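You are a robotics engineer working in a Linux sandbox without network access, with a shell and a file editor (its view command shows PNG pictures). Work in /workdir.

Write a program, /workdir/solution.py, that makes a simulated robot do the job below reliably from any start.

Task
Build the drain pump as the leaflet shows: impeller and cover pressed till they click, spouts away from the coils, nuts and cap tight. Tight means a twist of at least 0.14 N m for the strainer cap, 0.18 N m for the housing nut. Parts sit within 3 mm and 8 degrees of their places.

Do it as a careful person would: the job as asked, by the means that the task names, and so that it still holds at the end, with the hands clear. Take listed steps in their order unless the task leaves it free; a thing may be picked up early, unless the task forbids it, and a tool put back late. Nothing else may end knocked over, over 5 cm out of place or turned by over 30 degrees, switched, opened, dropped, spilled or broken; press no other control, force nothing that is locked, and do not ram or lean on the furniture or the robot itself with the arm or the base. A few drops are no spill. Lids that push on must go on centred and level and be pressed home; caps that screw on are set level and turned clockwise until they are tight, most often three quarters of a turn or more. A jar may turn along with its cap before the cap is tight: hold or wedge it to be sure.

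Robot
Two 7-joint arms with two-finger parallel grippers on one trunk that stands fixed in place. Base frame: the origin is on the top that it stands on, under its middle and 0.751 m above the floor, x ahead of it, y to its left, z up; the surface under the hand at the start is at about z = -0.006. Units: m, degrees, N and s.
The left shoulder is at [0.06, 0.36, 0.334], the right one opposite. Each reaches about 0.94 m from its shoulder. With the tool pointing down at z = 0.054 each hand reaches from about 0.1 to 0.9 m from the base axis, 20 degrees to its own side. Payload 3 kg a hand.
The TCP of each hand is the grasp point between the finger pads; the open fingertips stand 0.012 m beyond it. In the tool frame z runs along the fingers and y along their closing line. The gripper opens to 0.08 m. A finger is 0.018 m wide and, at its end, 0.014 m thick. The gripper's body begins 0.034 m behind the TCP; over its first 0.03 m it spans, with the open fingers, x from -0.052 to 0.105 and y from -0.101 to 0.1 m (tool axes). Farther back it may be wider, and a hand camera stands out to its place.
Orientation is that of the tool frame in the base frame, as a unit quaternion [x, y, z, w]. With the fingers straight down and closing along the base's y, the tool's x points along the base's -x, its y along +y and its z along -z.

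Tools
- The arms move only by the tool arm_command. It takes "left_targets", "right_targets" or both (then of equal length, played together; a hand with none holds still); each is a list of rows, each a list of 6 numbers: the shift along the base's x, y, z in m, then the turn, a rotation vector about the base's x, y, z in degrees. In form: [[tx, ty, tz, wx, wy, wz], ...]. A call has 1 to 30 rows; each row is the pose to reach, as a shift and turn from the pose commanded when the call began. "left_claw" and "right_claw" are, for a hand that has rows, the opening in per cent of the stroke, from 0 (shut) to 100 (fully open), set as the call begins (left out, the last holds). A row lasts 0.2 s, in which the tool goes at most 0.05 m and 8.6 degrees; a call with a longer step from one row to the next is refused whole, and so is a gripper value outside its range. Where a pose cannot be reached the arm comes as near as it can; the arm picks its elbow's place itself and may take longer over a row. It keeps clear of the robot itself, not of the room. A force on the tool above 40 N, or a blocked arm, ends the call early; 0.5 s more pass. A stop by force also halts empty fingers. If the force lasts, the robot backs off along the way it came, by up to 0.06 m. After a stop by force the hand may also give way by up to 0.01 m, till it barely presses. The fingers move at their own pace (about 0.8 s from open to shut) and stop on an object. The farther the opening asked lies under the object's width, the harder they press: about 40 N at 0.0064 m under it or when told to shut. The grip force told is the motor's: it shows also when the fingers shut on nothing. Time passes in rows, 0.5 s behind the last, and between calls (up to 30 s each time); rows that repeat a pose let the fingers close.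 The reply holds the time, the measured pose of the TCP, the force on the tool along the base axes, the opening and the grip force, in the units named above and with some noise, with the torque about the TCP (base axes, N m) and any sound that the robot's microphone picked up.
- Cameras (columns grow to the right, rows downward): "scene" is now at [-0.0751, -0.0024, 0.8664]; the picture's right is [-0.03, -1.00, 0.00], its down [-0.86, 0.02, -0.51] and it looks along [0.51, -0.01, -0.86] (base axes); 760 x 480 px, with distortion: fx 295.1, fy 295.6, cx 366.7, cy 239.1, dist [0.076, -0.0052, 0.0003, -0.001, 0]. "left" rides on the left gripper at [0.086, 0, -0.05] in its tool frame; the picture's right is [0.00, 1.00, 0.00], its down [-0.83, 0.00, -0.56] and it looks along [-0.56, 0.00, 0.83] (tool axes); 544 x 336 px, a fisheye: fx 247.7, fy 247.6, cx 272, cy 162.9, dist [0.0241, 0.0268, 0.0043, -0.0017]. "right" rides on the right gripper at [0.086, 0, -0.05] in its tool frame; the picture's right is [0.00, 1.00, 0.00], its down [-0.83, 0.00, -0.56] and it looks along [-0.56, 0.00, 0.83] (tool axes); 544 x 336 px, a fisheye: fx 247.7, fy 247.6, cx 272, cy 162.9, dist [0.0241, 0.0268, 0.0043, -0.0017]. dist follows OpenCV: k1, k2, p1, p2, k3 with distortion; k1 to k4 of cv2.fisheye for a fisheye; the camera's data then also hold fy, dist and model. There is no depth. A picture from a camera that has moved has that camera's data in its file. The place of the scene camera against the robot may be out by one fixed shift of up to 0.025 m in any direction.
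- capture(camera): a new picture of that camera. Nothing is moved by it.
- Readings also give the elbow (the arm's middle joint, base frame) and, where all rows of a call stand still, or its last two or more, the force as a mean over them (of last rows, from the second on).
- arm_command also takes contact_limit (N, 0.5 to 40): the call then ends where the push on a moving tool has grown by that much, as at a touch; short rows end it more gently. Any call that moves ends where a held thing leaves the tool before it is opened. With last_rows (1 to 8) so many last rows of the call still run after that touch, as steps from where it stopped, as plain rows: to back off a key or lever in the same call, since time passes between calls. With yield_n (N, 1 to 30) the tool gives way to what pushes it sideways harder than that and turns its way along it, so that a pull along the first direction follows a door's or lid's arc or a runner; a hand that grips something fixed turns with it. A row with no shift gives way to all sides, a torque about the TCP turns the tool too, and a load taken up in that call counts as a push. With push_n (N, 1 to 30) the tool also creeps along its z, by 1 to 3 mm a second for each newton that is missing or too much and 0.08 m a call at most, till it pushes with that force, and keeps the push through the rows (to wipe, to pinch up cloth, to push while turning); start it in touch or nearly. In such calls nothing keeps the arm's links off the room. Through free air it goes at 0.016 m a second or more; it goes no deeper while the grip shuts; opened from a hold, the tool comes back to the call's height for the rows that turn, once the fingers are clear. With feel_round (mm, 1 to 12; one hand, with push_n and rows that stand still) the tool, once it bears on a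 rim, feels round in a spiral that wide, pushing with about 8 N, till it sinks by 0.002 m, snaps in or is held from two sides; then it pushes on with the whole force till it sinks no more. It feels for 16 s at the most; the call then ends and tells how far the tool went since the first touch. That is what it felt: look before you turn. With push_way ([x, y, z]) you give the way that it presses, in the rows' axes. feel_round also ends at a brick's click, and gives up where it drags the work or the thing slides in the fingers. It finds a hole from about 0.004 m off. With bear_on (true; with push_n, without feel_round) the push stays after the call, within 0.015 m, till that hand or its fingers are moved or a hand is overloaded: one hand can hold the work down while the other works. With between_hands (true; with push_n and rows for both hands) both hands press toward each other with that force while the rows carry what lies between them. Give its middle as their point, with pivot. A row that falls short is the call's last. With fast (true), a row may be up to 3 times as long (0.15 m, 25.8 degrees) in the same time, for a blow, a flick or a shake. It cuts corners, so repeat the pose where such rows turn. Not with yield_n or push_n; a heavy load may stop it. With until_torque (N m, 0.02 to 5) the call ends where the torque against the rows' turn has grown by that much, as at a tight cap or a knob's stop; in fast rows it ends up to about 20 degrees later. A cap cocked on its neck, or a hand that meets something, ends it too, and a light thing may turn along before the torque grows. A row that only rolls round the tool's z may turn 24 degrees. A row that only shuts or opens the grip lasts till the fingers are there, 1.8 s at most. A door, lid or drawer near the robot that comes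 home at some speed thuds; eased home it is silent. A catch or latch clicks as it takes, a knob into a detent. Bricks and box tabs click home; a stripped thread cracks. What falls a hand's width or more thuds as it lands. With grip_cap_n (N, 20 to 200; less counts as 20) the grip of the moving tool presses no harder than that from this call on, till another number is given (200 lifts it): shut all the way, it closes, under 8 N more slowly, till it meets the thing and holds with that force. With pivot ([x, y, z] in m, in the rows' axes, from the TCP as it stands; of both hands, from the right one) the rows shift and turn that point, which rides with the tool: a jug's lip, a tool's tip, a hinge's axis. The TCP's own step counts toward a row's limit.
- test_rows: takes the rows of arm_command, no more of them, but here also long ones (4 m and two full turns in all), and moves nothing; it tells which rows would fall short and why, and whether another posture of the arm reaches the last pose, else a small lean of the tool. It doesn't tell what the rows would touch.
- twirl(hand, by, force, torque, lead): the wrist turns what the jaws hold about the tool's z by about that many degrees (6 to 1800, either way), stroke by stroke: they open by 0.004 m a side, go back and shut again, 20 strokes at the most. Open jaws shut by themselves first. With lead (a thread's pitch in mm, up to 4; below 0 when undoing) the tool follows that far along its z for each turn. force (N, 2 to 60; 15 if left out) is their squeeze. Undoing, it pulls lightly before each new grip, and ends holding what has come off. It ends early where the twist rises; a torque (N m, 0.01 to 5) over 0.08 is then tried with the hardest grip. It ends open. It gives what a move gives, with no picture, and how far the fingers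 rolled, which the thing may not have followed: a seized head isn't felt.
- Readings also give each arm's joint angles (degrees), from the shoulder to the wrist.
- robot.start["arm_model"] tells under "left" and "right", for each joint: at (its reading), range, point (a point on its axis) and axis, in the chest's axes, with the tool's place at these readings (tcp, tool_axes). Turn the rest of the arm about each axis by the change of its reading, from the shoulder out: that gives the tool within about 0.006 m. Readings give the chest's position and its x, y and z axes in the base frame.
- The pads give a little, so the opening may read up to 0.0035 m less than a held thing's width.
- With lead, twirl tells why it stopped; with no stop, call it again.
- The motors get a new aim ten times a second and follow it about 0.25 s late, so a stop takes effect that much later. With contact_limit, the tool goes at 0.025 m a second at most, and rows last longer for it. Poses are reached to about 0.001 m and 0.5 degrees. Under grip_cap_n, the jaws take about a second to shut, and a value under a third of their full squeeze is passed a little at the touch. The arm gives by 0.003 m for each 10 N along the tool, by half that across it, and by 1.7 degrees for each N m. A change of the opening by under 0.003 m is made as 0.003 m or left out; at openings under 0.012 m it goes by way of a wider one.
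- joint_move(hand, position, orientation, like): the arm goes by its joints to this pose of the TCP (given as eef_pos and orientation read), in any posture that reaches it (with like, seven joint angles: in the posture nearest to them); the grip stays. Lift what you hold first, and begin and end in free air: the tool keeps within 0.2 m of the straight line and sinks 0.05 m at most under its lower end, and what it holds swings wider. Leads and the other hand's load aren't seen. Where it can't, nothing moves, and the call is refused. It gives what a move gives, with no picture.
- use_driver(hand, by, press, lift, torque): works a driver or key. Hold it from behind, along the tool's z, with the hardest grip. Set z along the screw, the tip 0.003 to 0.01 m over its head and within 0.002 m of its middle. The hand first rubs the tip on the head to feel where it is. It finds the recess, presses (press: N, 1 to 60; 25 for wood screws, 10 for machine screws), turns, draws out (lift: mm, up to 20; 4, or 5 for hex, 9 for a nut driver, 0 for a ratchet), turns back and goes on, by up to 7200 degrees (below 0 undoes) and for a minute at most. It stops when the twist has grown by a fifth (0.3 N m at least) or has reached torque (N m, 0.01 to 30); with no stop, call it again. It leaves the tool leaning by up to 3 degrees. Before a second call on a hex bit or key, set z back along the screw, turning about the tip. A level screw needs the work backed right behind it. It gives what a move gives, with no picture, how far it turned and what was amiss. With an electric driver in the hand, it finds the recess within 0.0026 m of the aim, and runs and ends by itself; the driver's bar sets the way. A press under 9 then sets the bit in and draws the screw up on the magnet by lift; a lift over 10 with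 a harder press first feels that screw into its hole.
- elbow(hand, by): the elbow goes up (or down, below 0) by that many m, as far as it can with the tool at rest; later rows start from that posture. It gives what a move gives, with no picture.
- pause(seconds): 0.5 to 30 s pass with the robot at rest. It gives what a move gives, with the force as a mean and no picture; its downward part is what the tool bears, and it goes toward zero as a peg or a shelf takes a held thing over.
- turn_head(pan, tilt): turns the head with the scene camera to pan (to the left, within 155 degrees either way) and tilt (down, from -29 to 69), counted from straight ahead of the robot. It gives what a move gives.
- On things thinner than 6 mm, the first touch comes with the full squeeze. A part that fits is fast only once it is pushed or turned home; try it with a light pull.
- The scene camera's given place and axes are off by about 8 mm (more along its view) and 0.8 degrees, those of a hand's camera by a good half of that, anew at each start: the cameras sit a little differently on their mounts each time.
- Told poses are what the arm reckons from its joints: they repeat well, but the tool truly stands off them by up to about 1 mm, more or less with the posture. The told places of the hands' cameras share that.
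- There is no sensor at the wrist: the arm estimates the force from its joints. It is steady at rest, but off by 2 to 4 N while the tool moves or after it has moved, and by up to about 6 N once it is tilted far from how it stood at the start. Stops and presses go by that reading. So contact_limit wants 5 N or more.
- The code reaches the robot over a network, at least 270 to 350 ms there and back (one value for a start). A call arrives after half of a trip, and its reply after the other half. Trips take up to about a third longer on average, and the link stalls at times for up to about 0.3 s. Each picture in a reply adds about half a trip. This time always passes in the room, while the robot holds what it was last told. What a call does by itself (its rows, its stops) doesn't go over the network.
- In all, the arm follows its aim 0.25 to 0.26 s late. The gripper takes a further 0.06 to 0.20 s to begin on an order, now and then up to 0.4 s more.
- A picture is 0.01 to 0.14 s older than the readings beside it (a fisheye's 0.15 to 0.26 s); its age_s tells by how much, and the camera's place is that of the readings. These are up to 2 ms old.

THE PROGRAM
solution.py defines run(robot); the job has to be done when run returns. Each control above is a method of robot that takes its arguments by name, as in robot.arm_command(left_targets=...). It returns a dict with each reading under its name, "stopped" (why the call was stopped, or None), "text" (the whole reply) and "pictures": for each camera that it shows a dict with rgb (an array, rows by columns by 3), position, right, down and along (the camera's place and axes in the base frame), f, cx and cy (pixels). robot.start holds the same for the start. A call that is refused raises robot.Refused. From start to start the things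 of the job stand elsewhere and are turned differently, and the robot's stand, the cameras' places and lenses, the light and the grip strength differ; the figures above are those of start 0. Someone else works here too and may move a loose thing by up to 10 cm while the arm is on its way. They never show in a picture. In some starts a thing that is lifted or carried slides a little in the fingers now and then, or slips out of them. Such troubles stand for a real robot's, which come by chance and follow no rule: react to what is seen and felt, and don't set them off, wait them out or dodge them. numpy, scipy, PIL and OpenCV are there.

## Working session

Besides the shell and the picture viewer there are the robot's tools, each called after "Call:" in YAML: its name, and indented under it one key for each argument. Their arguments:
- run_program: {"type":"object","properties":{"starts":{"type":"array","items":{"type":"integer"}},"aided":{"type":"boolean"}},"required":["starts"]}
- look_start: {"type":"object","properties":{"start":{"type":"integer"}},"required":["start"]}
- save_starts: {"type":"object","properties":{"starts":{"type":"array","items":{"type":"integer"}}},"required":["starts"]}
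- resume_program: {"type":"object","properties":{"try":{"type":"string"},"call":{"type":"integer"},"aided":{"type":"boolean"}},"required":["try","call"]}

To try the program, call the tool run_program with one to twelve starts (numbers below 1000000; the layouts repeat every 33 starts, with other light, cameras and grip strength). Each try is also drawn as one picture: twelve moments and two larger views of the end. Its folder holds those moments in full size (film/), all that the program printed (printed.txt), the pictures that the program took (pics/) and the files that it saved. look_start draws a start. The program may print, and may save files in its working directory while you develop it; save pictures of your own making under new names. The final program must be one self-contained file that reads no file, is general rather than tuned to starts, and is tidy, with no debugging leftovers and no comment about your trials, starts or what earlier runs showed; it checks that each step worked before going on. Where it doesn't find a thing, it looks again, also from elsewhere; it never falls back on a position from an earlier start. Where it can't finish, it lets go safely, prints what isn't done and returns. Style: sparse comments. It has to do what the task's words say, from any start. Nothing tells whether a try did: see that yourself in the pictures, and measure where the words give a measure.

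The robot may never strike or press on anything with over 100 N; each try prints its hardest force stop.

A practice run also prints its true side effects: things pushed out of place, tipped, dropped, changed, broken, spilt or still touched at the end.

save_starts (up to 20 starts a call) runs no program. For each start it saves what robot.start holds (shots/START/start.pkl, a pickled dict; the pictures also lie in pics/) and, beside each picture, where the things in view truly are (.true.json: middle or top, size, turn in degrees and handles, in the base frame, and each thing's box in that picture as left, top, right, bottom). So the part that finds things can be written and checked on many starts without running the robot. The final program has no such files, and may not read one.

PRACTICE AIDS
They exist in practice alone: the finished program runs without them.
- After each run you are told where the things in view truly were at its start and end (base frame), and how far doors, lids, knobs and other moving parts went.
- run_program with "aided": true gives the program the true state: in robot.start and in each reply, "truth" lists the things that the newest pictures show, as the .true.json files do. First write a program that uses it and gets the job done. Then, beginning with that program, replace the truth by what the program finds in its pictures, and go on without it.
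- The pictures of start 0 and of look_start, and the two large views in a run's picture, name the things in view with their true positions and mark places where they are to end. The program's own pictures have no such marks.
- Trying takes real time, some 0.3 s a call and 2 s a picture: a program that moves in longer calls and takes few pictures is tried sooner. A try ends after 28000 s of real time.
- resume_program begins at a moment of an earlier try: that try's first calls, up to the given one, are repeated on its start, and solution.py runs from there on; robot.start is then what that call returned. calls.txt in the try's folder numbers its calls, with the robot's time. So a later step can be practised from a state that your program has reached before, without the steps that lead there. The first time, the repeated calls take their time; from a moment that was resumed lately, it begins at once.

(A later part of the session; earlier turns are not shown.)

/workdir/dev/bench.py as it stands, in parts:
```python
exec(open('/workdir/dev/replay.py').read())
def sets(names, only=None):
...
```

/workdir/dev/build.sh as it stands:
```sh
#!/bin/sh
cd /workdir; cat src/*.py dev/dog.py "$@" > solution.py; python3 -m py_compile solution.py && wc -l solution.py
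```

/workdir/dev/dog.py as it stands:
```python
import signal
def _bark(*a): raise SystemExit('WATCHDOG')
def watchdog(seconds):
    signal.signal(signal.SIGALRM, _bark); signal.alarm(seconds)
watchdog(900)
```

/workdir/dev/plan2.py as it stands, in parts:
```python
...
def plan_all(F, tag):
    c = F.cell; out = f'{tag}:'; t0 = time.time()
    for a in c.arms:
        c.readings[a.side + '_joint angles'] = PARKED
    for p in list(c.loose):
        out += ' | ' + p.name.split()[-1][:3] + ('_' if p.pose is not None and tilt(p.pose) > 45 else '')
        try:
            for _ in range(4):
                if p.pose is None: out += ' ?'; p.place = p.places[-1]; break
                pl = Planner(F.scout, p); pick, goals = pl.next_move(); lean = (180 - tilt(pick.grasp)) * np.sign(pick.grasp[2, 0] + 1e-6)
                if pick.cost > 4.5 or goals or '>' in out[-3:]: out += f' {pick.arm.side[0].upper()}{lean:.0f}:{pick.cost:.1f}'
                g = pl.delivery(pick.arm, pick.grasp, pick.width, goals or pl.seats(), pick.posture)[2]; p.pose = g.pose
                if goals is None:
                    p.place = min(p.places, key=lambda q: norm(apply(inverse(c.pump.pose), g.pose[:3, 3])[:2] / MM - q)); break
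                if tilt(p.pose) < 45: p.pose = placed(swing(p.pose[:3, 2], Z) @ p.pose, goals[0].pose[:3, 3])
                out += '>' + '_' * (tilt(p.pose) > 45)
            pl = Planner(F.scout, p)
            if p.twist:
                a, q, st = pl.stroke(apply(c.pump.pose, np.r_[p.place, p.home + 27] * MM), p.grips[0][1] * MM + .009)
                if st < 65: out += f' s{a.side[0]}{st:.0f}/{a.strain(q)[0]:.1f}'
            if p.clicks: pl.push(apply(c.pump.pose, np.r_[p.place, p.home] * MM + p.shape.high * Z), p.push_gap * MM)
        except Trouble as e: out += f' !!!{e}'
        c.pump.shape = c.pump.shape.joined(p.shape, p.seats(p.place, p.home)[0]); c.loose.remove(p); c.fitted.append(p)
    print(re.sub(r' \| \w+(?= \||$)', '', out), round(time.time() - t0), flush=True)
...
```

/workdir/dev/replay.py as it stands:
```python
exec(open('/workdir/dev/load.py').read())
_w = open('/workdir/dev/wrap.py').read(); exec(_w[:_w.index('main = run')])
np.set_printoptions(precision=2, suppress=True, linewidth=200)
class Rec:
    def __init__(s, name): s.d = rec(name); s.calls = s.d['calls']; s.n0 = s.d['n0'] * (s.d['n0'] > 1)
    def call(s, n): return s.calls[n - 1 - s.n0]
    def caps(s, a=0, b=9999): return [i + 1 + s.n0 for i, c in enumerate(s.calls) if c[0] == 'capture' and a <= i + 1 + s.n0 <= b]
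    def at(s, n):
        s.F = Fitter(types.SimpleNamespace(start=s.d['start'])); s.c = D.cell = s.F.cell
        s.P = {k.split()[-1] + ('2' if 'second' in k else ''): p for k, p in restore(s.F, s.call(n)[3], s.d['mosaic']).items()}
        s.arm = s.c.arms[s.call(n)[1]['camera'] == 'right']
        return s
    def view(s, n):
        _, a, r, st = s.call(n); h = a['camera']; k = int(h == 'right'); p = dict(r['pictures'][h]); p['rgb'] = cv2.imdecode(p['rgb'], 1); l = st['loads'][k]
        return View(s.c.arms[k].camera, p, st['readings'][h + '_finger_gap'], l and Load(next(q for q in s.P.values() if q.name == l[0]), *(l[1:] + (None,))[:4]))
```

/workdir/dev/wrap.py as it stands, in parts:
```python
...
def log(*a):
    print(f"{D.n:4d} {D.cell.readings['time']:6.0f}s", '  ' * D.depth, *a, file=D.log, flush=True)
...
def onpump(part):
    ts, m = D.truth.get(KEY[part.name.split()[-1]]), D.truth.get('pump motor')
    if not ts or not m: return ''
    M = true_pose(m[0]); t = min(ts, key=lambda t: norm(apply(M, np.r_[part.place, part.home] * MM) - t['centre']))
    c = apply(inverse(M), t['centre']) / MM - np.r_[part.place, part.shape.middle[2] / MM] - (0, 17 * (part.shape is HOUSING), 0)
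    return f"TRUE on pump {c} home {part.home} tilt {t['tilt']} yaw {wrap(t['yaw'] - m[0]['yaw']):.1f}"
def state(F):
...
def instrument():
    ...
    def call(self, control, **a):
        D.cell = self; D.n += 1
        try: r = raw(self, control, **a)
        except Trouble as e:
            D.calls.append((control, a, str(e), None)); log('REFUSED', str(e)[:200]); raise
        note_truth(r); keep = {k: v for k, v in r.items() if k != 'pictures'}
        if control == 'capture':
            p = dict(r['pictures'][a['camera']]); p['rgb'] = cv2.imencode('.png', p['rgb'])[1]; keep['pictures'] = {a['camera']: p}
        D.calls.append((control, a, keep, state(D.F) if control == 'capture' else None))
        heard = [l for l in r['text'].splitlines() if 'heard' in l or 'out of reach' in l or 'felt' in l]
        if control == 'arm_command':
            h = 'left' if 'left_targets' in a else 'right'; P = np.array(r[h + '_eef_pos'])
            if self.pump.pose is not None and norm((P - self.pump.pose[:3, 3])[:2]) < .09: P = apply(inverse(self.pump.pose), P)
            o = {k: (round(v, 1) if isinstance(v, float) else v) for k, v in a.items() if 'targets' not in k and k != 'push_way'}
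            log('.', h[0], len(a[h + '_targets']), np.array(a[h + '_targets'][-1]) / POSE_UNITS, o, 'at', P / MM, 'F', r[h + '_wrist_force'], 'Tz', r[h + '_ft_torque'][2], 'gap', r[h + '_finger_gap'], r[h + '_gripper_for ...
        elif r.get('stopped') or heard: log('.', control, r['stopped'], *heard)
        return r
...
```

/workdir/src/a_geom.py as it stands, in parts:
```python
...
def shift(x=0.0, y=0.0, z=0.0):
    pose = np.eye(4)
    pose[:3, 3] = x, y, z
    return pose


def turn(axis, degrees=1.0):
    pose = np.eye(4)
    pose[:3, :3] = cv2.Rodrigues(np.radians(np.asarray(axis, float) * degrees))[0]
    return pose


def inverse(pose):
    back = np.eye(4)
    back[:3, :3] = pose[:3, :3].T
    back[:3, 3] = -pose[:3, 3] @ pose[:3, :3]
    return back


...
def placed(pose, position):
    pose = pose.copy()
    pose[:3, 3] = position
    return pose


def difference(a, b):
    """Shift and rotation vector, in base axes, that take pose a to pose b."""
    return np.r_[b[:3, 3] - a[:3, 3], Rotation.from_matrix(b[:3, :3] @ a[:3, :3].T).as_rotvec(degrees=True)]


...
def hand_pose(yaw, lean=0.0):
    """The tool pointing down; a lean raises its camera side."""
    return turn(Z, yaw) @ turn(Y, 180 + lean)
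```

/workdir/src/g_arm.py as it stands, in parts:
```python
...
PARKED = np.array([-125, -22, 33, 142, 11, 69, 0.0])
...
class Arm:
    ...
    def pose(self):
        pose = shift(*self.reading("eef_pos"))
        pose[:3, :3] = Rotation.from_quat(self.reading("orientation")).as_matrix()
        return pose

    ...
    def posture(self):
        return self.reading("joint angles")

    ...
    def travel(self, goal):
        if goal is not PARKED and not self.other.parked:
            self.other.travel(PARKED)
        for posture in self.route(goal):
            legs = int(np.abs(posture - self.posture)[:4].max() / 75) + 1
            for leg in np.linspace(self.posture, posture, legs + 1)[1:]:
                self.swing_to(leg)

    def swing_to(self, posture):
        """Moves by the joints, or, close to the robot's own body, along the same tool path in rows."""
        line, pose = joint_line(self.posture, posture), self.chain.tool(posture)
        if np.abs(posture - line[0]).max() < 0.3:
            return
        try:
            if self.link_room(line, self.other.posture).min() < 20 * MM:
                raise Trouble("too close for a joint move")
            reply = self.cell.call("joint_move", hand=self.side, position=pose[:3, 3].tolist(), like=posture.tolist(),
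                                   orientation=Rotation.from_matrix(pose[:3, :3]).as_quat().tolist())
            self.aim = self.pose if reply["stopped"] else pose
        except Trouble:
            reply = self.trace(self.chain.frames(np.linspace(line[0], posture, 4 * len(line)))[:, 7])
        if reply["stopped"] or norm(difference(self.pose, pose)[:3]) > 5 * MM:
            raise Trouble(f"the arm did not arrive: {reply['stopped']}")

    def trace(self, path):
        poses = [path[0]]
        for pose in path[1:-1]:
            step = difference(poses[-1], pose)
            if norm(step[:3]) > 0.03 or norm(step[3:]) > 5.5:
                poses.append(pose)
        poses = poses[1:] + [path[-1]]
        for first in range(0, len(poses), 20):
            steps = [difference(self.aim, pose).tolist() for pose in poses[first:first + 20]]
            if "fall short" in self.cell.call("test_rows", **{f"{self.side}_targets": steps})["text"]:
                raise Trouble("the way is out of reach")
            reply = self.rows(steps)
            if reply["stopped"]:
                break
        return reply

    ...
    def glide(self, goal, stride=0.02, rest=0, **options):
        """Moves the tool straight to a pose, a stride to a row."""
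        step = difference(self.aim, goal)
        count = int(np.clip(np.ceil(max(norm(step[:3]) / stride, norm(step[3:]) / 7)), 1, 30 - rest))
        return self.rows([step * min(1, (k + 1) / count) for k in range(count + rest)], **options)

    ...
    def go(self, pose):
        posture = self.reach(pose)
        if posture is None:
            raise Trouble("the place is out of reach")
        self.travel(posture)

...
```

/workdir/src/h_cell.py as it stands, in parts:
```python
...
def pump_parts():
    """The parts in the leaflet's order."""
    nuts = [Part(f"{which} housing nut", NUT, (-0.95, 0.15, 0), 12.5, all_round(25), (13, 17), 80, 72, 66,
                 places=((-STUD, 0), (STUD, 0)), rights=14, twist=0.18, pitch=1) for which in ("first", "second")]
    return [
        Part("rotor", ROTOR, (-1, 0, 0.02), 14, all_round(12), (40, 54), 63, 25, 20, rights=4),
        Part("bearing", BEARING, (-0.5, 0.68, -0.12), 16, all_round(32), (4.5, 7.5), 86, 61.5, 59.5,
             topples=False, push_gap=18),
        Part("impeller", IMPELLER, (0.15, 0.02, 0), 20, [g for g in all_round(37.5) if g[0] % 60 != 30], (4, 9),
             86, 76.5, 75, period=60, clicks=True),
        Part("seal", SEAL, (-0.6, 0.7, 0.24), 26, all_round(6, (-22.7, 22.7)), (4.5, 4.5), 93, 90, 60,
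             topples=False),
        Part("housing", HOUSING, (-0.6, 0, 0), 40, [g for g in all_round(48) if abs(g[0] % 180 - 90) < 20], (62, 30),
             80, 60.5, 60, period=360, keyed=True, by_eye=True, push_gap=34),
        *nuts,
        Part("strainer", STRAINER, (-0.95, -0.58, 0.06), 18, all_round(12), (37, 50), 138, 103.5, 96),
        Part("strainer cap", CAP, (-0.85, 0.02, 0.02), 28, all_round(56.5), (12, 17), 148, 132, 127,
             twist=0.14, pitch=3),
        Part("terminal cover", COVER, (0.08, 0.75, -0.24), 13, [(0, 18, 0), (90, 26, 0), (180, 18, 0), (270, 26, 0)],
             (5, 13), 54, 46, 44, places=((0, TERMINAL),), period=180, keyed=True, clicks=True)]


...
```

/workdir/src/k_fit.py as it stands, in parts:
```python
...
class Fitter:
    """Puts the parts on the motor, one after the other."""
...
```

```bash
cd /workdir; for s in 66 67 68 69 70 73 75 85; do echo "== $s $(tail -1 runs/030_start$s/log.txt)"; grep "DONE" runs/030_start$s/log.txt | sed -E 's/.*DONE //; s/TRUE on pump//; s/ +/ /g; s/ yaw.*\[/ [/; s/housing nut//' | paste -sd'|'; done; grep -n "======== strainer" runs/030_start6[67]/log.txt
```

```text
== 66  648   1342s  END 1894
rotor [-0.52 0.3 20. ] home 20 tilt 0 [64]|bearing [ 0.13 -0.46 60. ] home 59.5 tilt 0 [55]|impeller [ 0.13 -0.46 74. ] home 75 tilt 0 [96]|seal [ 0.13 -0.46 59.5 ] home 60 tilt 0 [78]|housing [ 0.14 0.23 60. ] home 60 tilt 0 [91]|first  [-0.37 -0.03 66. ] home 66 tilt 0 [522]|second  [-0.46 -0.15 66. ] home 66 tilt 0 [462]
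== 67  877   1787s  END 2328
rotor [-0.57 0.02 20. ] home 20 tilt 0 [75]|bearing [-0.57 0.02 61. ] home 59.5 tilt 0 [114]|impeller [-0.57 0.02 74. ] home 75 tilt 0 [85]|seal [ 0.33 -0.42 60.5 ] home 60 tilt 2 [83]|housing [-0.29 -0.43 60. ] home 60 tilt 0 [102]|first  [ 0.16 -0.14 66. ] home 66 tilt 0 [487]|second  [-0.4 -0.26 68. ] home 66 tilt 0 [419]|strainer [ -1.01 -0.88 101. ] home 96 tilt 0 [405]|strainer cap [ -0.52 -0.43 125.5 ] home 127 tilt 0 [285]|terminal cover [-0.17 0.03 44. ] home 44 tilt 0 [89]
== 68  531   1070s  END 1325
rotor [-0.1 -0.33 20. ] home 20 tilt 0 [100]|bearing [-0.1 -0.33 61. ] home 59.5 tilt 2 [62]|impeller [ 0.06 0.65 74. ] home 75 tilt 0 [87]|seal [-0.93 0.81 60.5 ] home 60 tilt 1 [83]|housing [-0.25 0.91 60. ] home 60 tilt 0 [73]|first  [-0.13 0.99 66. ] home 66 tilt 0 [469]
== 69  737   1534s  END 2031
rotor [-0.62 -0.85 20. ] home 20 tilt 0 [72]|bearing [-0.62 -0.85 60. ] home 59.5 tilt 0 [53]|impeller [ 0.21 -0.3 74. ] home 75 tilt 0 [81]|seal [-0.62 -0.85 60.5 ] home 60 tilt 2 [135]|housing [ 1.23 -0.93 60. ] home 60 tilt 0 [62]|first  [-0.47 -0.36 66. ] home 66 tilt 0 [504]|second  [ 0.06 -0.79 66. ] home 66 tilt 0 [477]
== 70  661   1294s  END 1721
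rotor [-0.33 -0.42 20. ] home 20 tilt 0 [63]|bearing [-0.54 0.49 61. ] home 59.5 tilt 3 [93]|impeller [-0.54 0.49 74. ] home 75 tilt 0 [88]|seal [-1.45 0.07 60.5 ] home 60 tilt 1 [78]|housing [-0.53 0.04 60. ] home 60 tilt 0 [79]|first  [-0.8 0.59 66. ] home 66 tilt 0 [461]|second  [ 0.36 0.56 66. ] home 66 tilt 0 [464]
== 73  492    979s  END 1215
rotor [ 0.75 -0.36 20. ] home 20 tilt 0 [88]|bearing [ 0.98 0.62 61. ] home 59.5 tilt 0 [88]|impeller [ 0.98 0.62 74. ] home 75 tilt 0 [83]|seal [ 0.75 -0.36 59.5 ] home 60 tilt 0 [93]|housing [-0.3 0.33 60. ] home 60 tilt 0 [120]|first  [-0.39 0.99 66. ] home 66 tilt 0 [424]
== 75  572   1109s      END 1239
rotor [-0.22 -0.13 20. ] home 20 tilt 0 [81]|bearing [ 0.75 -0.36 61. ] home 59.5 tilt 0 [105]|impeller [ 0.75 -0.36 74. ] home 75 tilt 0 [94]|seal [-0.22 -0.13 60.5 ] home 60 tilt 1 [97]|housing [ 0.68 0.11 60. ] home 60 tilt 0 [72]
== 85  899   1843s  END 2384
rotor [-0.33 -0.42 20. ] home 20 tilt 0 [74]|bearing [-0.77 0.48 60. ] home 59.5 tilt 0 [146]|impeller [-0.33 -0.42 74. ] home 75 tilt 0 [128]|seal [-0.77 0.48 61.5 ] home 60 tilt 3 [145]|housing [ 0.29 -0.43 60. ] home 60 tilt 0 [77]|first  [ 0.64 0. 66. ] home 66 tilt 0 [591]|second  [-0.38 0.94 66. ] home 66 tilt 0 [510]
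runs/030_start66/log.txt:494: 476   1008s  install ======== strainer
runs/030_start67/log.txt:564: 564   1154s  install ======== strainer
runs/030_start67/log.txt:800: 756   1518s  install ======== strainer cap
```

View /workdir/runs/030_start67/film.png

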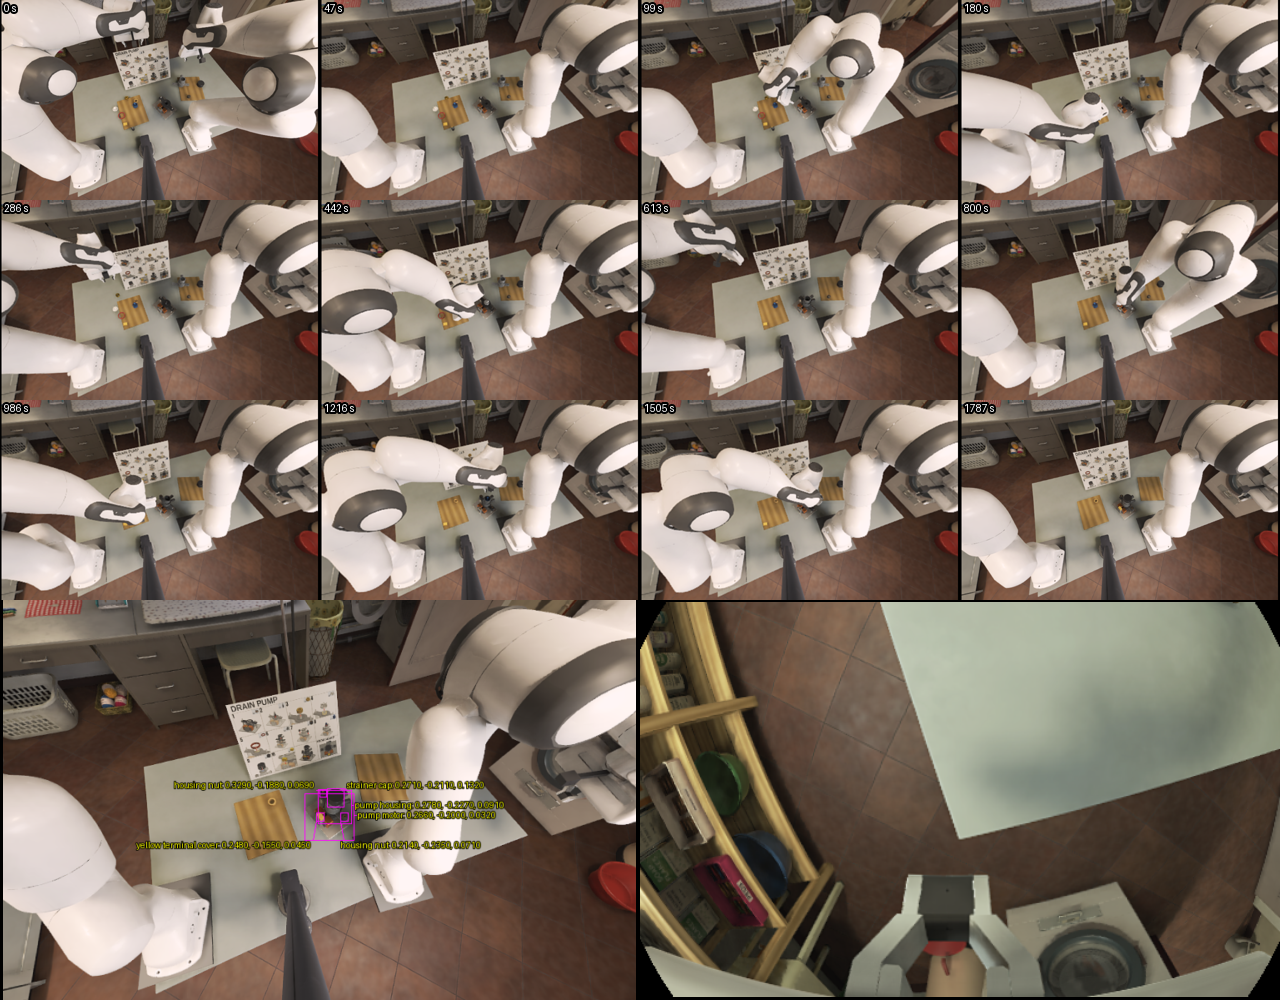

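```bash
cd /workdir; cat > dev/strokes.py <<'F'
import sys, re, glob
for nm in sys.argv[1:]:
    d = glob.glob(f'/workdir/runs/*{nm.replace("_", "_start")}')[-1]; L = open(d + '/log.txt').read().splitlines(); out = ''
    for i, l in enumerate(L):
        if re.search(r'screw\s*$', l): out += f'\n{nm} {l.split()[0]}: '
        if 'until_torque' in l:
            tz = float(re.search(r'Tz (\S+)', l)[1]); m = re.search(r'Tz (\S+)', L[i + 1]); tw = tz - float(m[1]) if m else 0
            st = re.search(r'stopped in row (\d+)', l)
            out += f'S{st[1]} ' if st else (f'{tw:.2f} ' if abs(tw) > .15 else '.')
        if 'review ->' in l and out and not out.endswith(')'): out += ' (' + re.search(r'TRUE on pump \[(.*?)\]', l)[1].split()[-1] + ')' if 'TRUE' in l else ''
    print(out.strip())
F
python3 dev/strokes.py 030_66 030_67 030_68 030_69 030_70 030_73 030_75 030_85; grep -h "passed its limit" runs/030*/log.txt | cut -c1-250
```

```text
030_66 279: 0.16 .....0.15 0.24 ......0.15 ...-0.29 ...S7 .0.17 ...-0.19 ...S5 S5 S4  (66.)
030_66 396: .-0.21 .S5 .........0.20 ...-0.19 .....-0.35 ...-0.23 .-0.19 ..S5 S4 S5  (66.)
030_67 335: .......0.19 0.16 .....................S7 S4 S4  (66.)
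030_67 508: .0.26 ....-0.17 ..0.26 0.20 S7 0.22 ...0.17 0.16 .0.15 0.27 S4 0.24  (68.)
030_67 786:  (131.5)......S4 S4 S4  (125.5)
030_68 299: ..-0.22 ..........-0.20 ..-0.18 0.22 S6 .............S4 S3 S3  (66.)
030_69 307: ..0.17 .....0.16 -0.18 ......0.16 .............S7 S4 S4  (66.)
030_69 444: ...0.22 .0.15 S7 ......0.15 -0.16 ................S7 S4 S4  (66.)
030_70 302: ..........-0.19 ................-0.18 0.16 .0.25 S4 S4  (66.)
030_70 448: ....................-0.19 .........0.30 S4 S5  (66.)
030_73 291: ...........-0.18 .0.23 .-0.19 -0.16 0.24 .-0.24 ...........S7 -0.19 S6 S3 S3  (66.)
030_75 328: 0.60 S4 .0.66 0.59 0.26  (71.)
030_75 366:  (71.)0.63 0.56 0.41  (71.)
030_75 412:  (71.)0.51 0.41 0.30  (71.)
030_75 454:  (71.)0.55 0.51 S8  (71.)
030_75 496: 0.52 0.48 0.31
030_85 422: 0.17 ....S7 ....S7 ...S7 ..........-0.22 -0.30 .S5 .0.18 -0.25 ..S7 S4 S4  (66.)
030_85 562: .........0.32 ....-0.24 .0.22 S6 ....S5 ...0.16 .....-0.16 0.32 S7 S4  (66.)
 611   1267s      . l 28 [  0.   0. -22.  -0.   0.  -0.] {'contact_limit': 8} at [  0.71  -0.62 163.08] F [1.2, -2.8, 0.3] Tz -0.31 gap 0.0 0.1 stopped in row 8 (left hand): the force on the tool passed its limit at 40 N (the readings are from after 
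```

```bash
cd /workdir; python3 dev/lg.py 030_67 535 564 v | cut -c1-180 | tail -24; echo;  python3 dev/lg.py 030_67 756 880 m | grep -v "claw: 81" | cut -c1-180
```

```text
543  l 7 [0 0 -0.19 0 0 -70.] {until_torque: 0.3 claw: 0.0} at [62.34 0.35 92.56] F [0.9 -0.8 0.0] Tz -0.06 gap 0.0251 26.1
544  l 6 [0 0 0.1 -0 -0 70.] {claw: 42.5} at [62.0 -0.0 92.9] F [0.9 -0.7 -1.0] Tz -0.0 gap 0.0341 0.1
545  l 7 [0 0 -0.19 0 0 -70.] {until_torque: 0.3 claw: 0.0} at [62.61 0.22 92.66] F [1.2 -5.8 -0.4] Tz 0.16 gap 0.0246 25.7
546  l 6 [0 0 0.1 0 0 70.] {claw: 42.5} at [62.2 0.4 92.5] F [1.3 -1.1 -0.2] Tz -0.0 gap 0.0348 0.0
547  l 7 [0 0 -0.19 0 0 -70.] {until_torque: 0.3 claw: 0.0} at [61.8 0.84 92.26] F [3.7 -3.5 -1.9] Tz 0.18 gap 0.0253 25.4
548  l 6 [0 0 0.1 0 -0 70.] {claw: 42.5} at [62.2 -0.0 93.1] F [0.5 -0.3 0.0] Tz 0.0 gap 0.0341 0.0
549  l 7 [0 0 -0.19 0 0 -70.] {until_torque: 0.3 claw: 0.0} at [62.12 0.35 92.66] F [1.4 -1.9 -0.8] Tz -0.03 gap 0.0251 25.9
550  l 6 [0 0 0.1 -0 0 70.] {claw: 42.5} at [62.2 -0.3 92.5] F [1.0 -0.1 -0.4] Tz 0.0 gap 0.0341 0.2
551  l 7 [0 0 -0.19 0 0 -70.] {until_torque: 0.3 claw: 0.0} at [62.43 0.31 92.36] F [2.4 -3.0 -1.1] Tz 0.07 gap 0.0246 26.5
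552  l 6 [0 0 0.1 -0 -0 70.] {claw: 42.5} at [62.2 0.1 92.6] F [0.8 -0.2 0.1] Tz -0.0 gap 0.0348 0.1
553  l 7 [0 0 -0.19 0 0 -70.] {until_torque: 0.3 claw: 0.0} at [62.65 0.09 92.56] F [2.0 -3.7 -1.3] Tz 0.13 gap 0.0251 26.3
554  l 6 [0 0 0.1 0 0 70.] {claw: 42.5} at [61.4 0.0 93.0] F [2.2 -0.5 -1.1] Tz -0.1 gap 0.0341 0.1
555  l 8 [0 0 -0.04 0 0 -15.] {until_torque: 0.3 claw: 0.0} at [61.99 -0.37 92.86] F [2.1 -0.6 -0.8] Tz 0.08 gap 0.0251 25.9 TORQ4 
556  l 3 [0.1 -0.3 0.1 -0.1 0.0 3.0] {claw: 42.5} at [61.6 -0.3 92.6] F [2.6 -1.0 0.3] Tz 0.0 gap 0.0341 0.1
557  l 8 [0 0 -0.04 0 0 -15.] {until_torque: 0.3 claw: 0.0} at [61.85 -0.19 92.66] F [1.7 -1.0 0.9] Tz 0.24 gap 0.0249 26.4
558  l 3 [0 0 0.0 0 0 15.] {claw: 42.5} at [61.9 -0.3 93.0] F [2.1 -0.8 -2.0] Tz 0.0 gap 0.0339 0.1
559  l 3 [-0 0 30 -0 -0 -0.] {} at [61.9 -0.8 122.7] F [0.5 0.4 -2.1] Tz 0.1 gap 0.0339 0.0
563  l 18 [-15.1 10.2 -2.5 2.9 -18.9 -95.2] {} at [67.9 -22.8 192.7] F [1.9 -0.5 -2.0] Tz 0.1 gap 0.0339 0.0
564 refine follow_pump 0.62
564 follow_pump -> 2 pump err [0.63 0.33 0.14 0.1]
564 refine review 0.67
564 review -> 2.5 err [-0.21 -0.17 0.47] tilt 1.0/0 yaw -153.9/-24.0 TRUE on pump [-0.4 -0.26 68.] home 66 tilt 0 yaw 130.0
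564 install -> DONE second housing nut TRUE on pump [-0.4 -0.26 68.] home 66 tilt 0 yaw 130.0
564 install ======== strainer

756 review -> -1.4 err [-1.28 -1.16 -6.55] tilt 0.9/0 yaw -154.2/-42.0 TRUE on pump [-1.01 -0.88 101.] home 96 tilt 0 yaw 112.0
756 install -> DONE strainer TRUE on pump [-1.01 -0.88 101.] home 96 tilt 0 yaw 112.0
756 install ======== strainer cap
766 inspect -> True err [-0.12 0 -0.59] tilt 0.0/0 yaw 0.0/151.0
766 next_move -> right cost 2.0 lean 18 direct
767  r 1 [0 0 0 0 0 0.] {claw: 88.1} at [414.4 -564.1 117.7] F [-1.0 -0.2 0.9] Tz 0.0 gap 0.0706 0.0
770  r 10 [0.1 -0.1 -45 0 -0 0.] {cl: 8} at [399.5 -564.6 24.] F [-0.7 -0.2 1.5] Tz 0.0 gap 0.0706 0.1
771  r 1 [0 0 0 0 0 0.] {claw: 0.0} at [399.6 -564.6 24.1] F [-0.7 -0.1 1.7] Tz 0.0 gap 0.0563 26.0
773 take -> err [0.02 0.23 -0.79] tilt 0.1/0 yaw 0.1/151.0
775 check_load -> err [0.4 0.83 -0.4] tilt 0.0/0 yaw 40.7/-168.0
776  r 5 [0.3 0.6 -20 0 -0 -0.0] {cl: 8} at [0.1 0.4 185.0] F [-1.3 1.0 0.0] Tz 0.1 gap 0.0563 25.2
777  r 2 [0 0 -8 -0 0 0.] {cl: 8} at [0.2 0.3 176.7] F [0.0 1.0 0.4] Tz 0.1 gap 0.0563 26.4
778  r 1 [0 0 -1.5 -0 0 0.] {cl: 6} at [0.3 0.3 175.6] F [0.3 0.5 0.5] Tz 0.1 gap 0.0563 25.7
779  r 5 [0 0 -7.5 -0 0 0.] {cl: 6} at [0.4 -0.0 167.7] F [-0.3 0.4 0.5] Tz 0.2 gap 0.0563 25.4
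780  r 4 [0 0 -11 -0 0 0.] {cl: 6} at [0.6 -0.1 156.9] F [-0.5 -0.4 1.3] Tz 0.0 gap 0.0563 26.1
780 sink -> -0.2
786 review -> 4.0 err [-0.6 0.09 -0.86] tilt 1.0/0 yaw -154.3/-168.0 TRUE on pump [-0.57 0.02 131.5] home 127 tilt 0 yaw -14.0
786 screw
796 review -> 4.4 err [-0.17 -0.46 -0.93] tilt 2.0/0 yaw -154.0/-168.0 TRUE on pump [-0.57 0.02 131.5] home 127 tilt 0 yaw -14.0
800  l 5 [0 -0 -22 0 0 0.] {cl: 6} at [0.0 -0.1 162.1] F [2.0 -1.0 -0.3] Tz 0.1 gap 0.0658 0.1
801  l 2 [0 0 -8 0 0 0.] {cl: 6} at [0.1 0.0 154.3] F [3.6 -0.4 -0.6] Tz 0.2 gap 0.0658 0.0
802  l 24 [0 0 -1 0 0 -120.] {until_torque: 0.3 claw: 0.0} at [-0.4 0.29 153.37] F [3.1 -0.4 -0.4] Tz 0.06 gap 0.0557 25.8
804  l 24 [0 0 -1 0 0 -120.] {until_torque: 0.3 claw: 0.0} at [-0.36 0.38 153.07] F [5.3 -2.6 -0.8] Tz 0.08 gap 0.0554 25.5
806  l 24 [0 0 -1 0 0 -120.] {until_torque: 0.3 claw: 0.0} at [-0.4 0.07 153.27] F [3.3 -0.1 -1.1] Tz 0.02 gap 0.0554 25.2
808  l 24 [0 0 -1 0 0 -120.] {until_torque: 0.3 claw: 0.0} at [-0.4 0.29 153.47] F [2.7 -1.0 -1.1] Tz 0.09 gap 0.0554 25.8
810  l 24 [0 0 -1 0 0 -120.] {until_torque: 0.3 claw: 0.0} at [-0.58 0.15 153.07] F [2.7 -0.3 -0.6] Tz 0.12 gap 0.0554 25.4
812  l 24 [0 0 -1 0 0 -120.] {until_torque: 0.3 claw: 0.0} at [-0.27 0.56 152.77] F [7.2 -2.3 0.3] Tz 0.3 gap 0.0552 25.9
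814  l 24 [0 0 -1 0 0 -120.] {until_torque: 0.3 claw: 0.0} at [0.46 -0.68 154.17] F [0.4 0.3 -0.1] Tz -0.19 gap 0.0548 24.8 TORQ4 
816  l 8 [0 0 -0.12 0 0 -15.] {until_torque: 0.3 claw: 0.0} at [0.32 -0.51 154.17] F [3.5 -0.4 -0.7] Tz 0.12 gap 0.055 25.2 TORQ4 
818  l 8 [0 0 -0.12 0 0 -15.] {until_torque: 0.3 claw: 0.0} at [0.59 -0.41 154.27] F [1.6 -1.0 0.1] Tz 0.0 gap 0.0554 25.4 TORQ4 
826 review -> -2.4 err [-0.03 -0.04 -1.44] tilt 1.3/0 yaw -157.4/-170.0 TRUE on pump [-0.52 -0.43 125.5] home 127 tilt 0 yaw -12.0
826 install -> DONE strainer cap TRUE on pump [-0.52 -0.43 125.5] home 127 tilt 0 yaw -12.0
826 install ======== terminal cover
842 inspect -> True err [0.08 -0.78 -0.57] tilt 0.0/0 yaw 87.1/87.0
842 next_move -> right cost 3.7 lean 36 direct
843  r 1 [0 0 0 0 0 0.] {claw: 50.0} at [186.5 106.4 108.3] F [1.6 -0.8 -0.2] Tz 0.0 gap 0.0405 0.1
846  r 10 [0.1 0.1 -45 0 -0 -0.] {cl: 8} at [203.5 114.4 18.9] F [-0.3 1.2 1.1] Tz 0.0 gap 0.0405 0.0
847  r 1 [0 0 0 0 0 0.] {claw: 0.0} at [203.5 114.3 19.] F [-0.2 1.0 1.2] Tz 0.0 gap 0.0255 26.0
849 take -> err [-0.13 -0.42 0.13] tilt 0.2/0 yaw 87.2/87.0
851 check_load -> err [0.01 0.67 -0.56] tilt 0.2/0 yaw -157.4/-158.0
852  r 4 [0.2 0.0 -20 0 0 -0.0] {cl: 8} at [0.2 -61.6 85.6] F [1.0 -2.4 0.3] Tz 0.3 gap 0.0255 25.5
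853  r 2 [0 0 -8 -0 0 -0.] {cl: 8} at [0.2 -61.5 77.7] F [0.7 -2.5 0.8] Tz 0.2 gap 0.0255 25.6
854  r 1 [0 0 -1.5 -0 0 -0.] {cl: 6} at [0.3 -61.6 75.9] F [0.9 -2.5 0.8] Tz 0.2 gap 0.0255 25.8
855  r 5 [0 0 -7.5 -0 0 -0.] {cl: 6} at [0.1 -61.2 68.3] F [1.0 -1.5 0.7] Tz 0.2 gap 0.0255 25.8
856  r 2 [0 0 -3 -0 0 -0.] {cl: 6} at [0.2 -61.2 65.7] F [0.2 -2.4 0.7] Tz 0.2 gap 0.0255 25.9
856 sink -> 0.2
857  r 1 [0 0 0 0 0 0.] {claw: 43.8} at [0.3 -61.2 65.7] F [0.3 -2.4 0.8] Tz 0.2 gap 0.0356 0.2
862 review -> 1.1 err [-0.1 -0.56 -0.12] tilt 1.5/0 yaw -157.3/-158.0 TRUE on pump [-0.17 0.03 45.] home 44 tilt 0 yaw 0.0
862 press
863  r 1 [0 0 0 0 0 0.] {claw: 0.0} at [243.5 -64.1 96.9] F [-0.2 -1.6 -0.6] Tz 0.3 gap 0.0 20.7
865  r 9 [-0 0 -43 0 0 0.] {cl: 6} at [2.2 -59.0 80.6] F [1.7 -0.7 1.0] Tz 0.0 gap 0.0 19.7
866  r 28 [0 0 -22 0 0 0.] {cl: 14} at [1.3 -59.4 76.4] F [1.1 -0.1 2.3] Tz 0.1 gap 0.0 20.4 TOUCH11 heard: snap
872 review -> 0.0 err [0.28 -0.03 -0.26] tilt 1.6/0 yaw -157.0/-158.0 TRUE on pump [-0.17 0.03 44.] home 44 tilt 0 yaw 0.0
872 install -> DONE terminal cover TRUE on pump [-0.17 0.03 44.] home 44 tilt 0 yaw 0.0
877 END 2328
```

```bash
cd /workdir; python3 - <<'F'
exec(open('/workdir/dev/replay.py').read())
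for s in (68, 70, 73, 85, 66, 67, 69, 75):
    R = Rec(f'030_{s}'); k = 0; tot = 0
    for i, c in enumerate(R.calls):
        if isinstance(c[2], str): print(s, i + 1, 'REFUSED', c[0], c[2][:150]) if k < 3 else 0
        if c[0] == 'test_rows':
            tot += 1
            if 'fall short' in c[2]['text']:
                k += 1
                if k < 2:
                    h = list(c[1])[0].split('_')[0]
                    q = next(u[2][h + '_joint angles'] for u in R.calls[i::-1] if isinstance(u[2], dict) and h + '_joint angles' in u[2])
                    print(s, i + 1, h, q, len(c[1][h + '_targets']), np.array(c[1][h + '_targets'][-1]), c[2]['text'][:420].replace('\n', ' | '))
    print(s, 'traces', tot, 'short', k, 'joint moves', sum(c[0] == 'joint_move' for c in R.calls))
F
python3 dev/lg.py 030_75 328 366 m | cut -c1-170 | head -24
```

```text
68 408 left [56.1, -16.4, -1.0, 125.6, -0.9, 55.9, -18.9] 18 [ -0.17  -0.3   -0.37  -2.21   6.89 -76.34] left hand would fall short: row 17, 18 (row 17: the arm would meet the robot's body; short by 0.033 m and 5.0 degrees; no clear posture reaches the last pose from here)
68 traces 55 short 11 joint moves 144
70 537 right [57.9, 50.1, 11.5, 85.9, 53.5, 44.5, 66.3] 5 [ -0.06   0.04   0.    -5.22 -20.54   1.96] right hand would fall short: row 5 (row 5: the arm would meet the robot's body; short by 0.006 m and 1.0 degrees; no clear posture reaches the last pose from here; it does with the tool turned by [-2.0, 14.0, 6.0] degrees about the base axes)
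70 traces 60 short 8 joint moves 147
73 384 left [64.2, 41.2, 13.8, 94.7, 3.9, 46.9, -102.3] 5 [-0.   -0.   -0.04  1.85 -5.76 24.4 ] left hand would fall short: row 1, 2, 3, 4, 5 (row 1: the arm would meet the robot's body; short by 0.004 m and 3.0 degrees; no clear posture reaches the last pose from here; it does with the tool turned by [-14.0, 4.0, 1.0] degrees about the base axes)
73 traces 58 short 18 joint moves 114
85 146 right [62.0, 66.1, 20.2, 61.6, -19.7, 38.0, -8.2] 9 [-0.01 -0.23  0.07 -0.   -0.02 33.47] right hand would fall short: row 2, 3, 4, 5, 6, 7, 8, 9 (row 2: the arm would meet the robot's body; short by 0.008 m and 2.0 degrees; another posture of the arm reaches the last pose)
85 traces 69 short 1 joint moves 212
66 traces 12 short 0 joint moves 175
67 traces 71 short 0 joint moves 200
69 traces 11 short 0 joint moves 216
75 352 REFUSED arm_command arm_command was refused: row 1 steps farther than a row can; nothing moved
75 391 REFUSED arm_command arm_command was refused: row 1 steps farther than a row can; nothing moved
75 437 REFUSED arm_command arm_command was refused: row 1 steps farther than a row can; nothing moved
75 515 REFUSED arm_command arm_command was refused: row 1 steps farther than a row can; nothing moved
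75 517 REFUSED arm_command arm_command was refused: row 1 steps farther than a row can; nothing moved
75 519 REFUSED arm_command arm_command was refused: row 1 steps farther than a row can; nothing moved
75 521 REFUSED arm_command arm_command was refused: row 1 steps farther than a row can; nothing moved
75 523 REFUSED arm_command arm_command was refused: row 1 steps farther than a row can; nothing moved
75 525 REFUSED arm_command arm_command was refused: row 1 steps farther than a row can; nothing moved
75 527 REFUSED arm_command arm_command was refused: row 1 steps farther than a row can; nothing moved
75 529 REFUSED arm_command arm_command was refused: row 1 steps farther than a row can; nothing moved
75 531 REFUSED arm_command arm_command was refused: row 1 steps farther than a row can; nothing moved
75 traces 59 short 0 joint moves 177
328 review -> 6.5 err [0.05 -0.3 0.36] tilt 1.1/0 yaw 103.1/-150.0 TRUE on pump [-0.61 0.01 72.] home 66 tilt 0 yaw 107.0
328 screw
329  r 1 [0 0 0 0 0 0.] {claw: 42.5} at [43.8 -4.7 193.2] F [2.3 0.0 -1.8] Tz 0.2 gap 0.0347 0.0
336  r 5 [0 0 -22 0 0 0.] {cl: 6} at [61.6 -0.7 101.1] F [1.9 -0.5 0.6] Tz 0.3 gap 0.0347 0.1
337  r 2 [0 0 -8 0 0 0.] {cl: 6} at [61.9 -0.1 92.9] F [1.5 1.0 -0.1] Tz 0.4 gap 0.0347 0.2
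338  r 7 [0 0 -0.19 0 0 -70.] {until_torque: 0.3 claw: 0.0} at [62.07 0.13 93.08] F [-1.2 0.1 0.2] Tz 0.12 gap 0.0248 33.3 right hand out of reach approached as far as th
339  r 6 [0 0 0.1 -0 -0 70.] {claw: 42.5} at [64.8 4.4 94.9] F [-7.9 1.3 3.3] Tz -0.4 gap 0.0338 0.1
340  r 8 [0 0 -0.04 0 0 -15.] {until_torque: 0.3 claw: 0.0} at [65.16 4.13 95.38] F [0.2 1.1 -1.2] Tz -0.06 gap 0.0251 32.5 TORQ4 
341  r 4 [4.7 -2.1 -2.3 0.2 -0.0 -23.2] {claw: 42.5} at [62.1 0.0 93.3] F [0.9 1.9 -1.2] Tz 0.1 gap 0.0341 0.0
342  r 8 [0 0 -0.04 0 0 -15.] {until_torque: 0.3 claw: 0.0} at [62.15 0.01 93.38] F [2.3 2.4 0.1] Tz 0.18 gap 0.0251 33.3
343  r 3 [0 0 0.0 0 -0 15.] {claw: 42.5} at [62.0 0.5 92.8] F [2.0 -1.0 -0.9] Tz 0.2 gap 0.0341 0.1
344  r 7 [0 0 -0.19 0 0 -70.] {until_torque: 0.3 claw: 0.0} at [61.61 0.34 92.88] F [1.2 -0.1 -0.1] Tz 0.29 gap 0.0248 33.6 right hand out of reach approached as far as t
345  r 6 [0 0 0.1 -0 -0 70.] {claw: 42.5} at [64.7 4.3 95.6] F [-7.6 2.7 4.5] Tz -0.3 gap 0.0338 0.2
346  r 8 [0 0 -0.04 0 0 -15.] {until_torque: 0.3 claw: 0.0} at [65.08 2.91 95.48] F [-5.0 6.8 4.2] Tz 0.11 gap 0.0251 32.7
347  r 3 [0 0 0.0 -0 0 15.] {claw: 42.5} at [64.4 4.1 95.5] F [-7.4 1.2 5.0] Tz -0.4 gap 0.0341 0.3
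348  r 8 [0 0 -0.04 0 0 -15.] {until_torque: 0.3 claw: 0.0} at [65.08 2.91 95.18] F [-5.9 3.8 4.5] Tz 0.14 gap 0.0245 33.1
349  r 3 [0 0 0.0 0 -0 15.] {claw: 42.5} at [64.4 3.5 95.4] F [-5.7 4.3 2.0] Tz -0.1 gap 0.0347 0.1
352 REFUSED arm_command was refused: row 1 steps farther than a row can; nothing moved
362 review -> 5.7 err [0.85 0.46 0.59] tilt 1.1/0 yaw 103.7/78.0 TRUE on pump [-0.39 0.99 71.] home 66 tilt 0 yaw -25.0
362 recover
366 review -> 5.3 err [0.5 0.47 0.22] tilt 1.0/0 yaw 103.8/78.0 TRUE on pump [-0.39 0.99 71.] home 66 tilt 0 yaw -25.0
366 screw
```

```bash
cd /workdir; cat > dev/probe.py <<'F'
import re
def main(robot):
    F = Fitter(robot); c = F.cell; out = []
    for arm in c.arms: arm.glide(shift(z=max(0.35 - arm.pose[2, 3], 0)) @ arm.pose)
    for arm in sorted(c.arms, key=lambda arm: arm.posture[0]): arm.travel(PARKED)
    k = int(round(robot.start['left_eef_pos'][0] * 1e4)) % 2
    arm = c.arms[1]; rng = np.random.default_rng(int(robot.start['left_eef_pos'][0] * 1e4)); t0 = time.time()
    targets = {'other': (c.arms[0].chain.shoulder, (-70, 20)), 'own': (arm.chain.shoulder, (-70, 70)), 'mast': (np.zeros(3), (-50, 40))}
    for n in range(40):
        if time.time() - t0 > 420: break
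        name = ('other', 'other', 'own', 'mast')[n % 4]; P, rg = targets[name]; b0 = rng.uniform(*rg); yaw0 = rng.uniform(0, 360)
        try: arm.go(placed(hand_pose(yaw0), P * (1, 1, 0) + 0.3 * turn(Z, b0)[:3, 0] + 0.2 * Z))
        except Trouble: continue
        for j in range(14):
            b, z = b0 + rng.uniform(-20, 20), rng.choice([0.01, 0.05, 0.1, 0.16, 0.25]); R = turn(Z, rng.uniform(0, 360)); tip = rng.choice([0, 0, 15, 30])
            H = R @ turn(X, tip) @ inverse(R) @ hand_pose(yaw0 + rng.uniform(-40, 40))
            poses = [placed(H, P * (1, 1, 0) + r * turn(Z, b)[:3, 0] + z * Z) for r in np.linspace(0.33, 0.098, 30)]
            r = c.call('test_rows', right_targets=[difference(arm.aim, p).tolist() for p in poses])
            out.append((name, arm.posture, np.array(poses), r['text']))
    pickle.dump(out, open('probe.pkl', 'wb')); print(len(out), time.time() - t0)
F
dev/build.sh dev/wrap.py dev/probe.py
```

```text
2085 solution.py
```

Call:
run_program:
  starts: [66,67,69]
  aided: true

```text
start 66: the program ran to its end; ended at 443 s after 625 calls; force stops 0; side effects: none; picture: runs/031_start66/film.png
truly, at the start (base frame, m): pump motor middle [0.321, -0.039, 0.036], turned 139.0 degrees; magnet rotor middle [0.473, 0.107, 0.029], turned -44.0 degrees; brass bearing middle [0.466, 0.203, 0.002], turned -80.0 degrees; red pump seal middle [0.294, 0.247, 0.008], turned 161.0 degrees; pump housing middle [0.479, -0.358, 0.042], turned 176.0 degrees; blue strainer middle [0.365, 0.334, 0.021], turned -137.0 degrees; white impeller middle [0.292, 0.336, 0.005], turned -48.0 degrees; strainer cap middle [0.248, -0.237, 0.018], turned -149.0 degrees; housing nut middle [0.326, -0.343, 0.015], turned 44.0 degrees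; housing nut middle [0.335, -0.392, 0.015], turned 117.0 degrees; yellow terminal cover middle [0.218, 0.261, 0.013], turned 63.0 degrees; pump leaflet middle [0.625, -0.057, 0.128], turned -86.0 degrees; housing board middle [0.351, -0.297, 0.0], turned -88.0 degrees; rotor board middle [0.32, 0.215, 0.006], turned -87.0 degrees
truly, at the end (base frame, m): pump motor middle [0.321, -0.039, 0.036], turned 139.0 degrees; magnet rotor middle [0.473, 0.107, 0.029], turned -44.0 degrees; brass bearing middle [0.466, 0.203, 0.002], turned -80.0 degrees; red pump seal middle [0.294, 0.247, 0.008], turned 161.0 degrees; pump housing middle [0.479, -0.358, 0.042], turned 176.0 degrees; blue strainer middle [0.365, 0.334, 0.021], turned -137.0 degrees; white impeller middle [0.292, 0.336, 0.005], turned -48.0 degrees; strainer cap middle [0.248, -0.237, 0.018], turned -149.0 degrees; housing nut middle [0.326, -0.343, 0.015], turned 44.0 degrees; housing nut middle [0.335, -0.392, 0.015], turned 117.0 degrees; yellow terminal cover middle [0.218, 0.261, 0.013], turned 63.0 degrees; rotor board middle [0.32, 0.215, 0.006], turned -87.0 degrees; pump leaflet middle [0.625, -0.057, 0.128], turned -86.0 degrees
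518 378.3842797279358

start 67: the program ran to its end; ended at 479 s after 612 calls; force stops 0; side effects: none; picture: runs/031_start67/film.png
truly, at the start (base frame, m): pump motor middle [0.268, -0.201, 0.032], turned -154.0 degrees; magnet rotor middle [0.156, 0.067, 0.025], turned 64.0 degrees; brass bearing middle [0.419, 0.077, 0.004], turned 120.0 degrees; red pump seal middle [0.277, 0.134, 0.004], turned -135.0 degrees; pump housing middle [0.46, -0.407, 0.039], turned -108.0 degrees; blue strainer middle [0.331, 0.021, 0.025], turned -8.0 degrees; white impeller middle [0.348, 0.176, 0.001], turned 100.0 degrees; strainer cap middle [0.4, -0.565, 0.014], turned 151.0 degrees; housing nut middle [0.22, -0.58, 0.003], turned -7.0 degrees; housing nut middle [0.307, -0.418, 0.011], turned 96.0 degrees; yellow terminal cover middle [0.203, 0.115, 0.009], turned 87.0 degrees; pump leaflet middle [0.617, -0.124, 0.124], turned -84.0 degrees; housing board middle [0.389, -0.472, -0.004], turned -102.0 degrees
truly, at the end (base frame, m): pump motor middle [0.268, -0.201, 0.032], turned -154.0 degrees; magnet rotor middle [0.156, 0.067, 0.025], turned 64.0 degrees; brass bearing middle [0.419, 0.077, 0.004], turned 120.0 degrees; red pump seal middle [0.277, 0.134, 0.004], turned -135.0 degrees; pump housing middle [0.46, -0.407, 0.039], turned -108.0 degrees; blue strainer middle [0.331, 0.021, 0.025], turned -8.0 degrees; white impeller middle [0.348, 0.176, 0.001], turned 100.0 degrees; strainer cap middle [0.4, -0.565, 0.014], turned 151.0 degrees; housing nut middle [0.22, -0.58, 0.003], turned -7.0 degrees; housing nut middle [0.307, -0.418, 0.011], turned 96.0 degrees; yellow terminal cover middle [0.203, 0.115, 0.009], turned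 87.0 degrees; housing board middle [0.389, -0.472, -0.004], turned -102.0 degrees; pump leaflet middle [0.617, -0.124, 0.124], turned -84.0 degrees
476 403.27414178848267

start 69: the program ran to its end; ended at 417 s after 554 calls; force stops 0; side effects: none; picture: runs/031_start69/film.png
truly, at the start (base frame, m): pump motor middle [0.367, -0.224, 0.037], turned -124.0 degrees; magnet rotor middle [0.156, 0.036, 0.03], turned -68.0 degrees; brass bearing middle [0.4, 0.081, 0.011], turned -15.0 degrees; red pump seal middle [0.281, 0.019, 0.009], turned -93.0 degrees; pump housing middle [0.344, -0.553, 0.044], turned 87.0 degrees; blue strainer middle [0.231, 0.173, 0.022], turned -36.0 degrees; white impeller middle [0.406, -0.068, 0.006], turned -176.0 degrees; strainer cap middle [0.224, -0.378, 0.019], turned 99.0 degrees; housing nut middle [0.165, -0.516, 0.008], turned 121.0 degrees; housing nut middle [0.185, -0.46, 0.008], turned -9.0 degrees; yellow terminal cover middle [0.227, 0.103, 0.014], turned -163.0 degrees; pump leaflet middle [0.604, -0.144, 0.129], turned -85.0 degrees; rotor board middle [0.294, 0.049, 0.007], turned -86.0 degrees
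truly, at the end (base frame, m): pump motor middle [0.367, -0.224, 0.037], turned -124.0 degrees; magnet rotor middle [0.156, 0.036, 0.03], turned -68.0 degrees; brass bearing middle [0.4, 0.081, 0.011], turned -15.0 degrees; red pump seal middle [0.281, 0.019, 0.009], turned -93.0 degrees; pump housing middle [0.344, -0.553, 0.044], turned 87.0 degrees; blue strainer middle [0.231, 0.173, 0.022], turned -36.0 degrees; white impeller middle [0.406, -0.068, 0.006], turned -176.0 degrees; strainer cap middle [0.224, -0.378, 0.019], turned 99.0 degrees; housing nut middle [0.165, -0.516, 0.008], turned 121.0 degrees; housing nut middle [0.185, -0.46, 0.008], turned -9.0 degrees; yellow terminal cover middle [0.227, 0.103, 0.014], turned -163.0 degrees; rotor board middle [0.294, 0.049, 0.007], turned -86.0 degrees; pump leaflet middle [0.604, -0.144, 0.129], turned -85.0 degrees; housing board middle [0.326, -0.46, 0.001], turned -86.0 degrees
448 349.53077030181885
```

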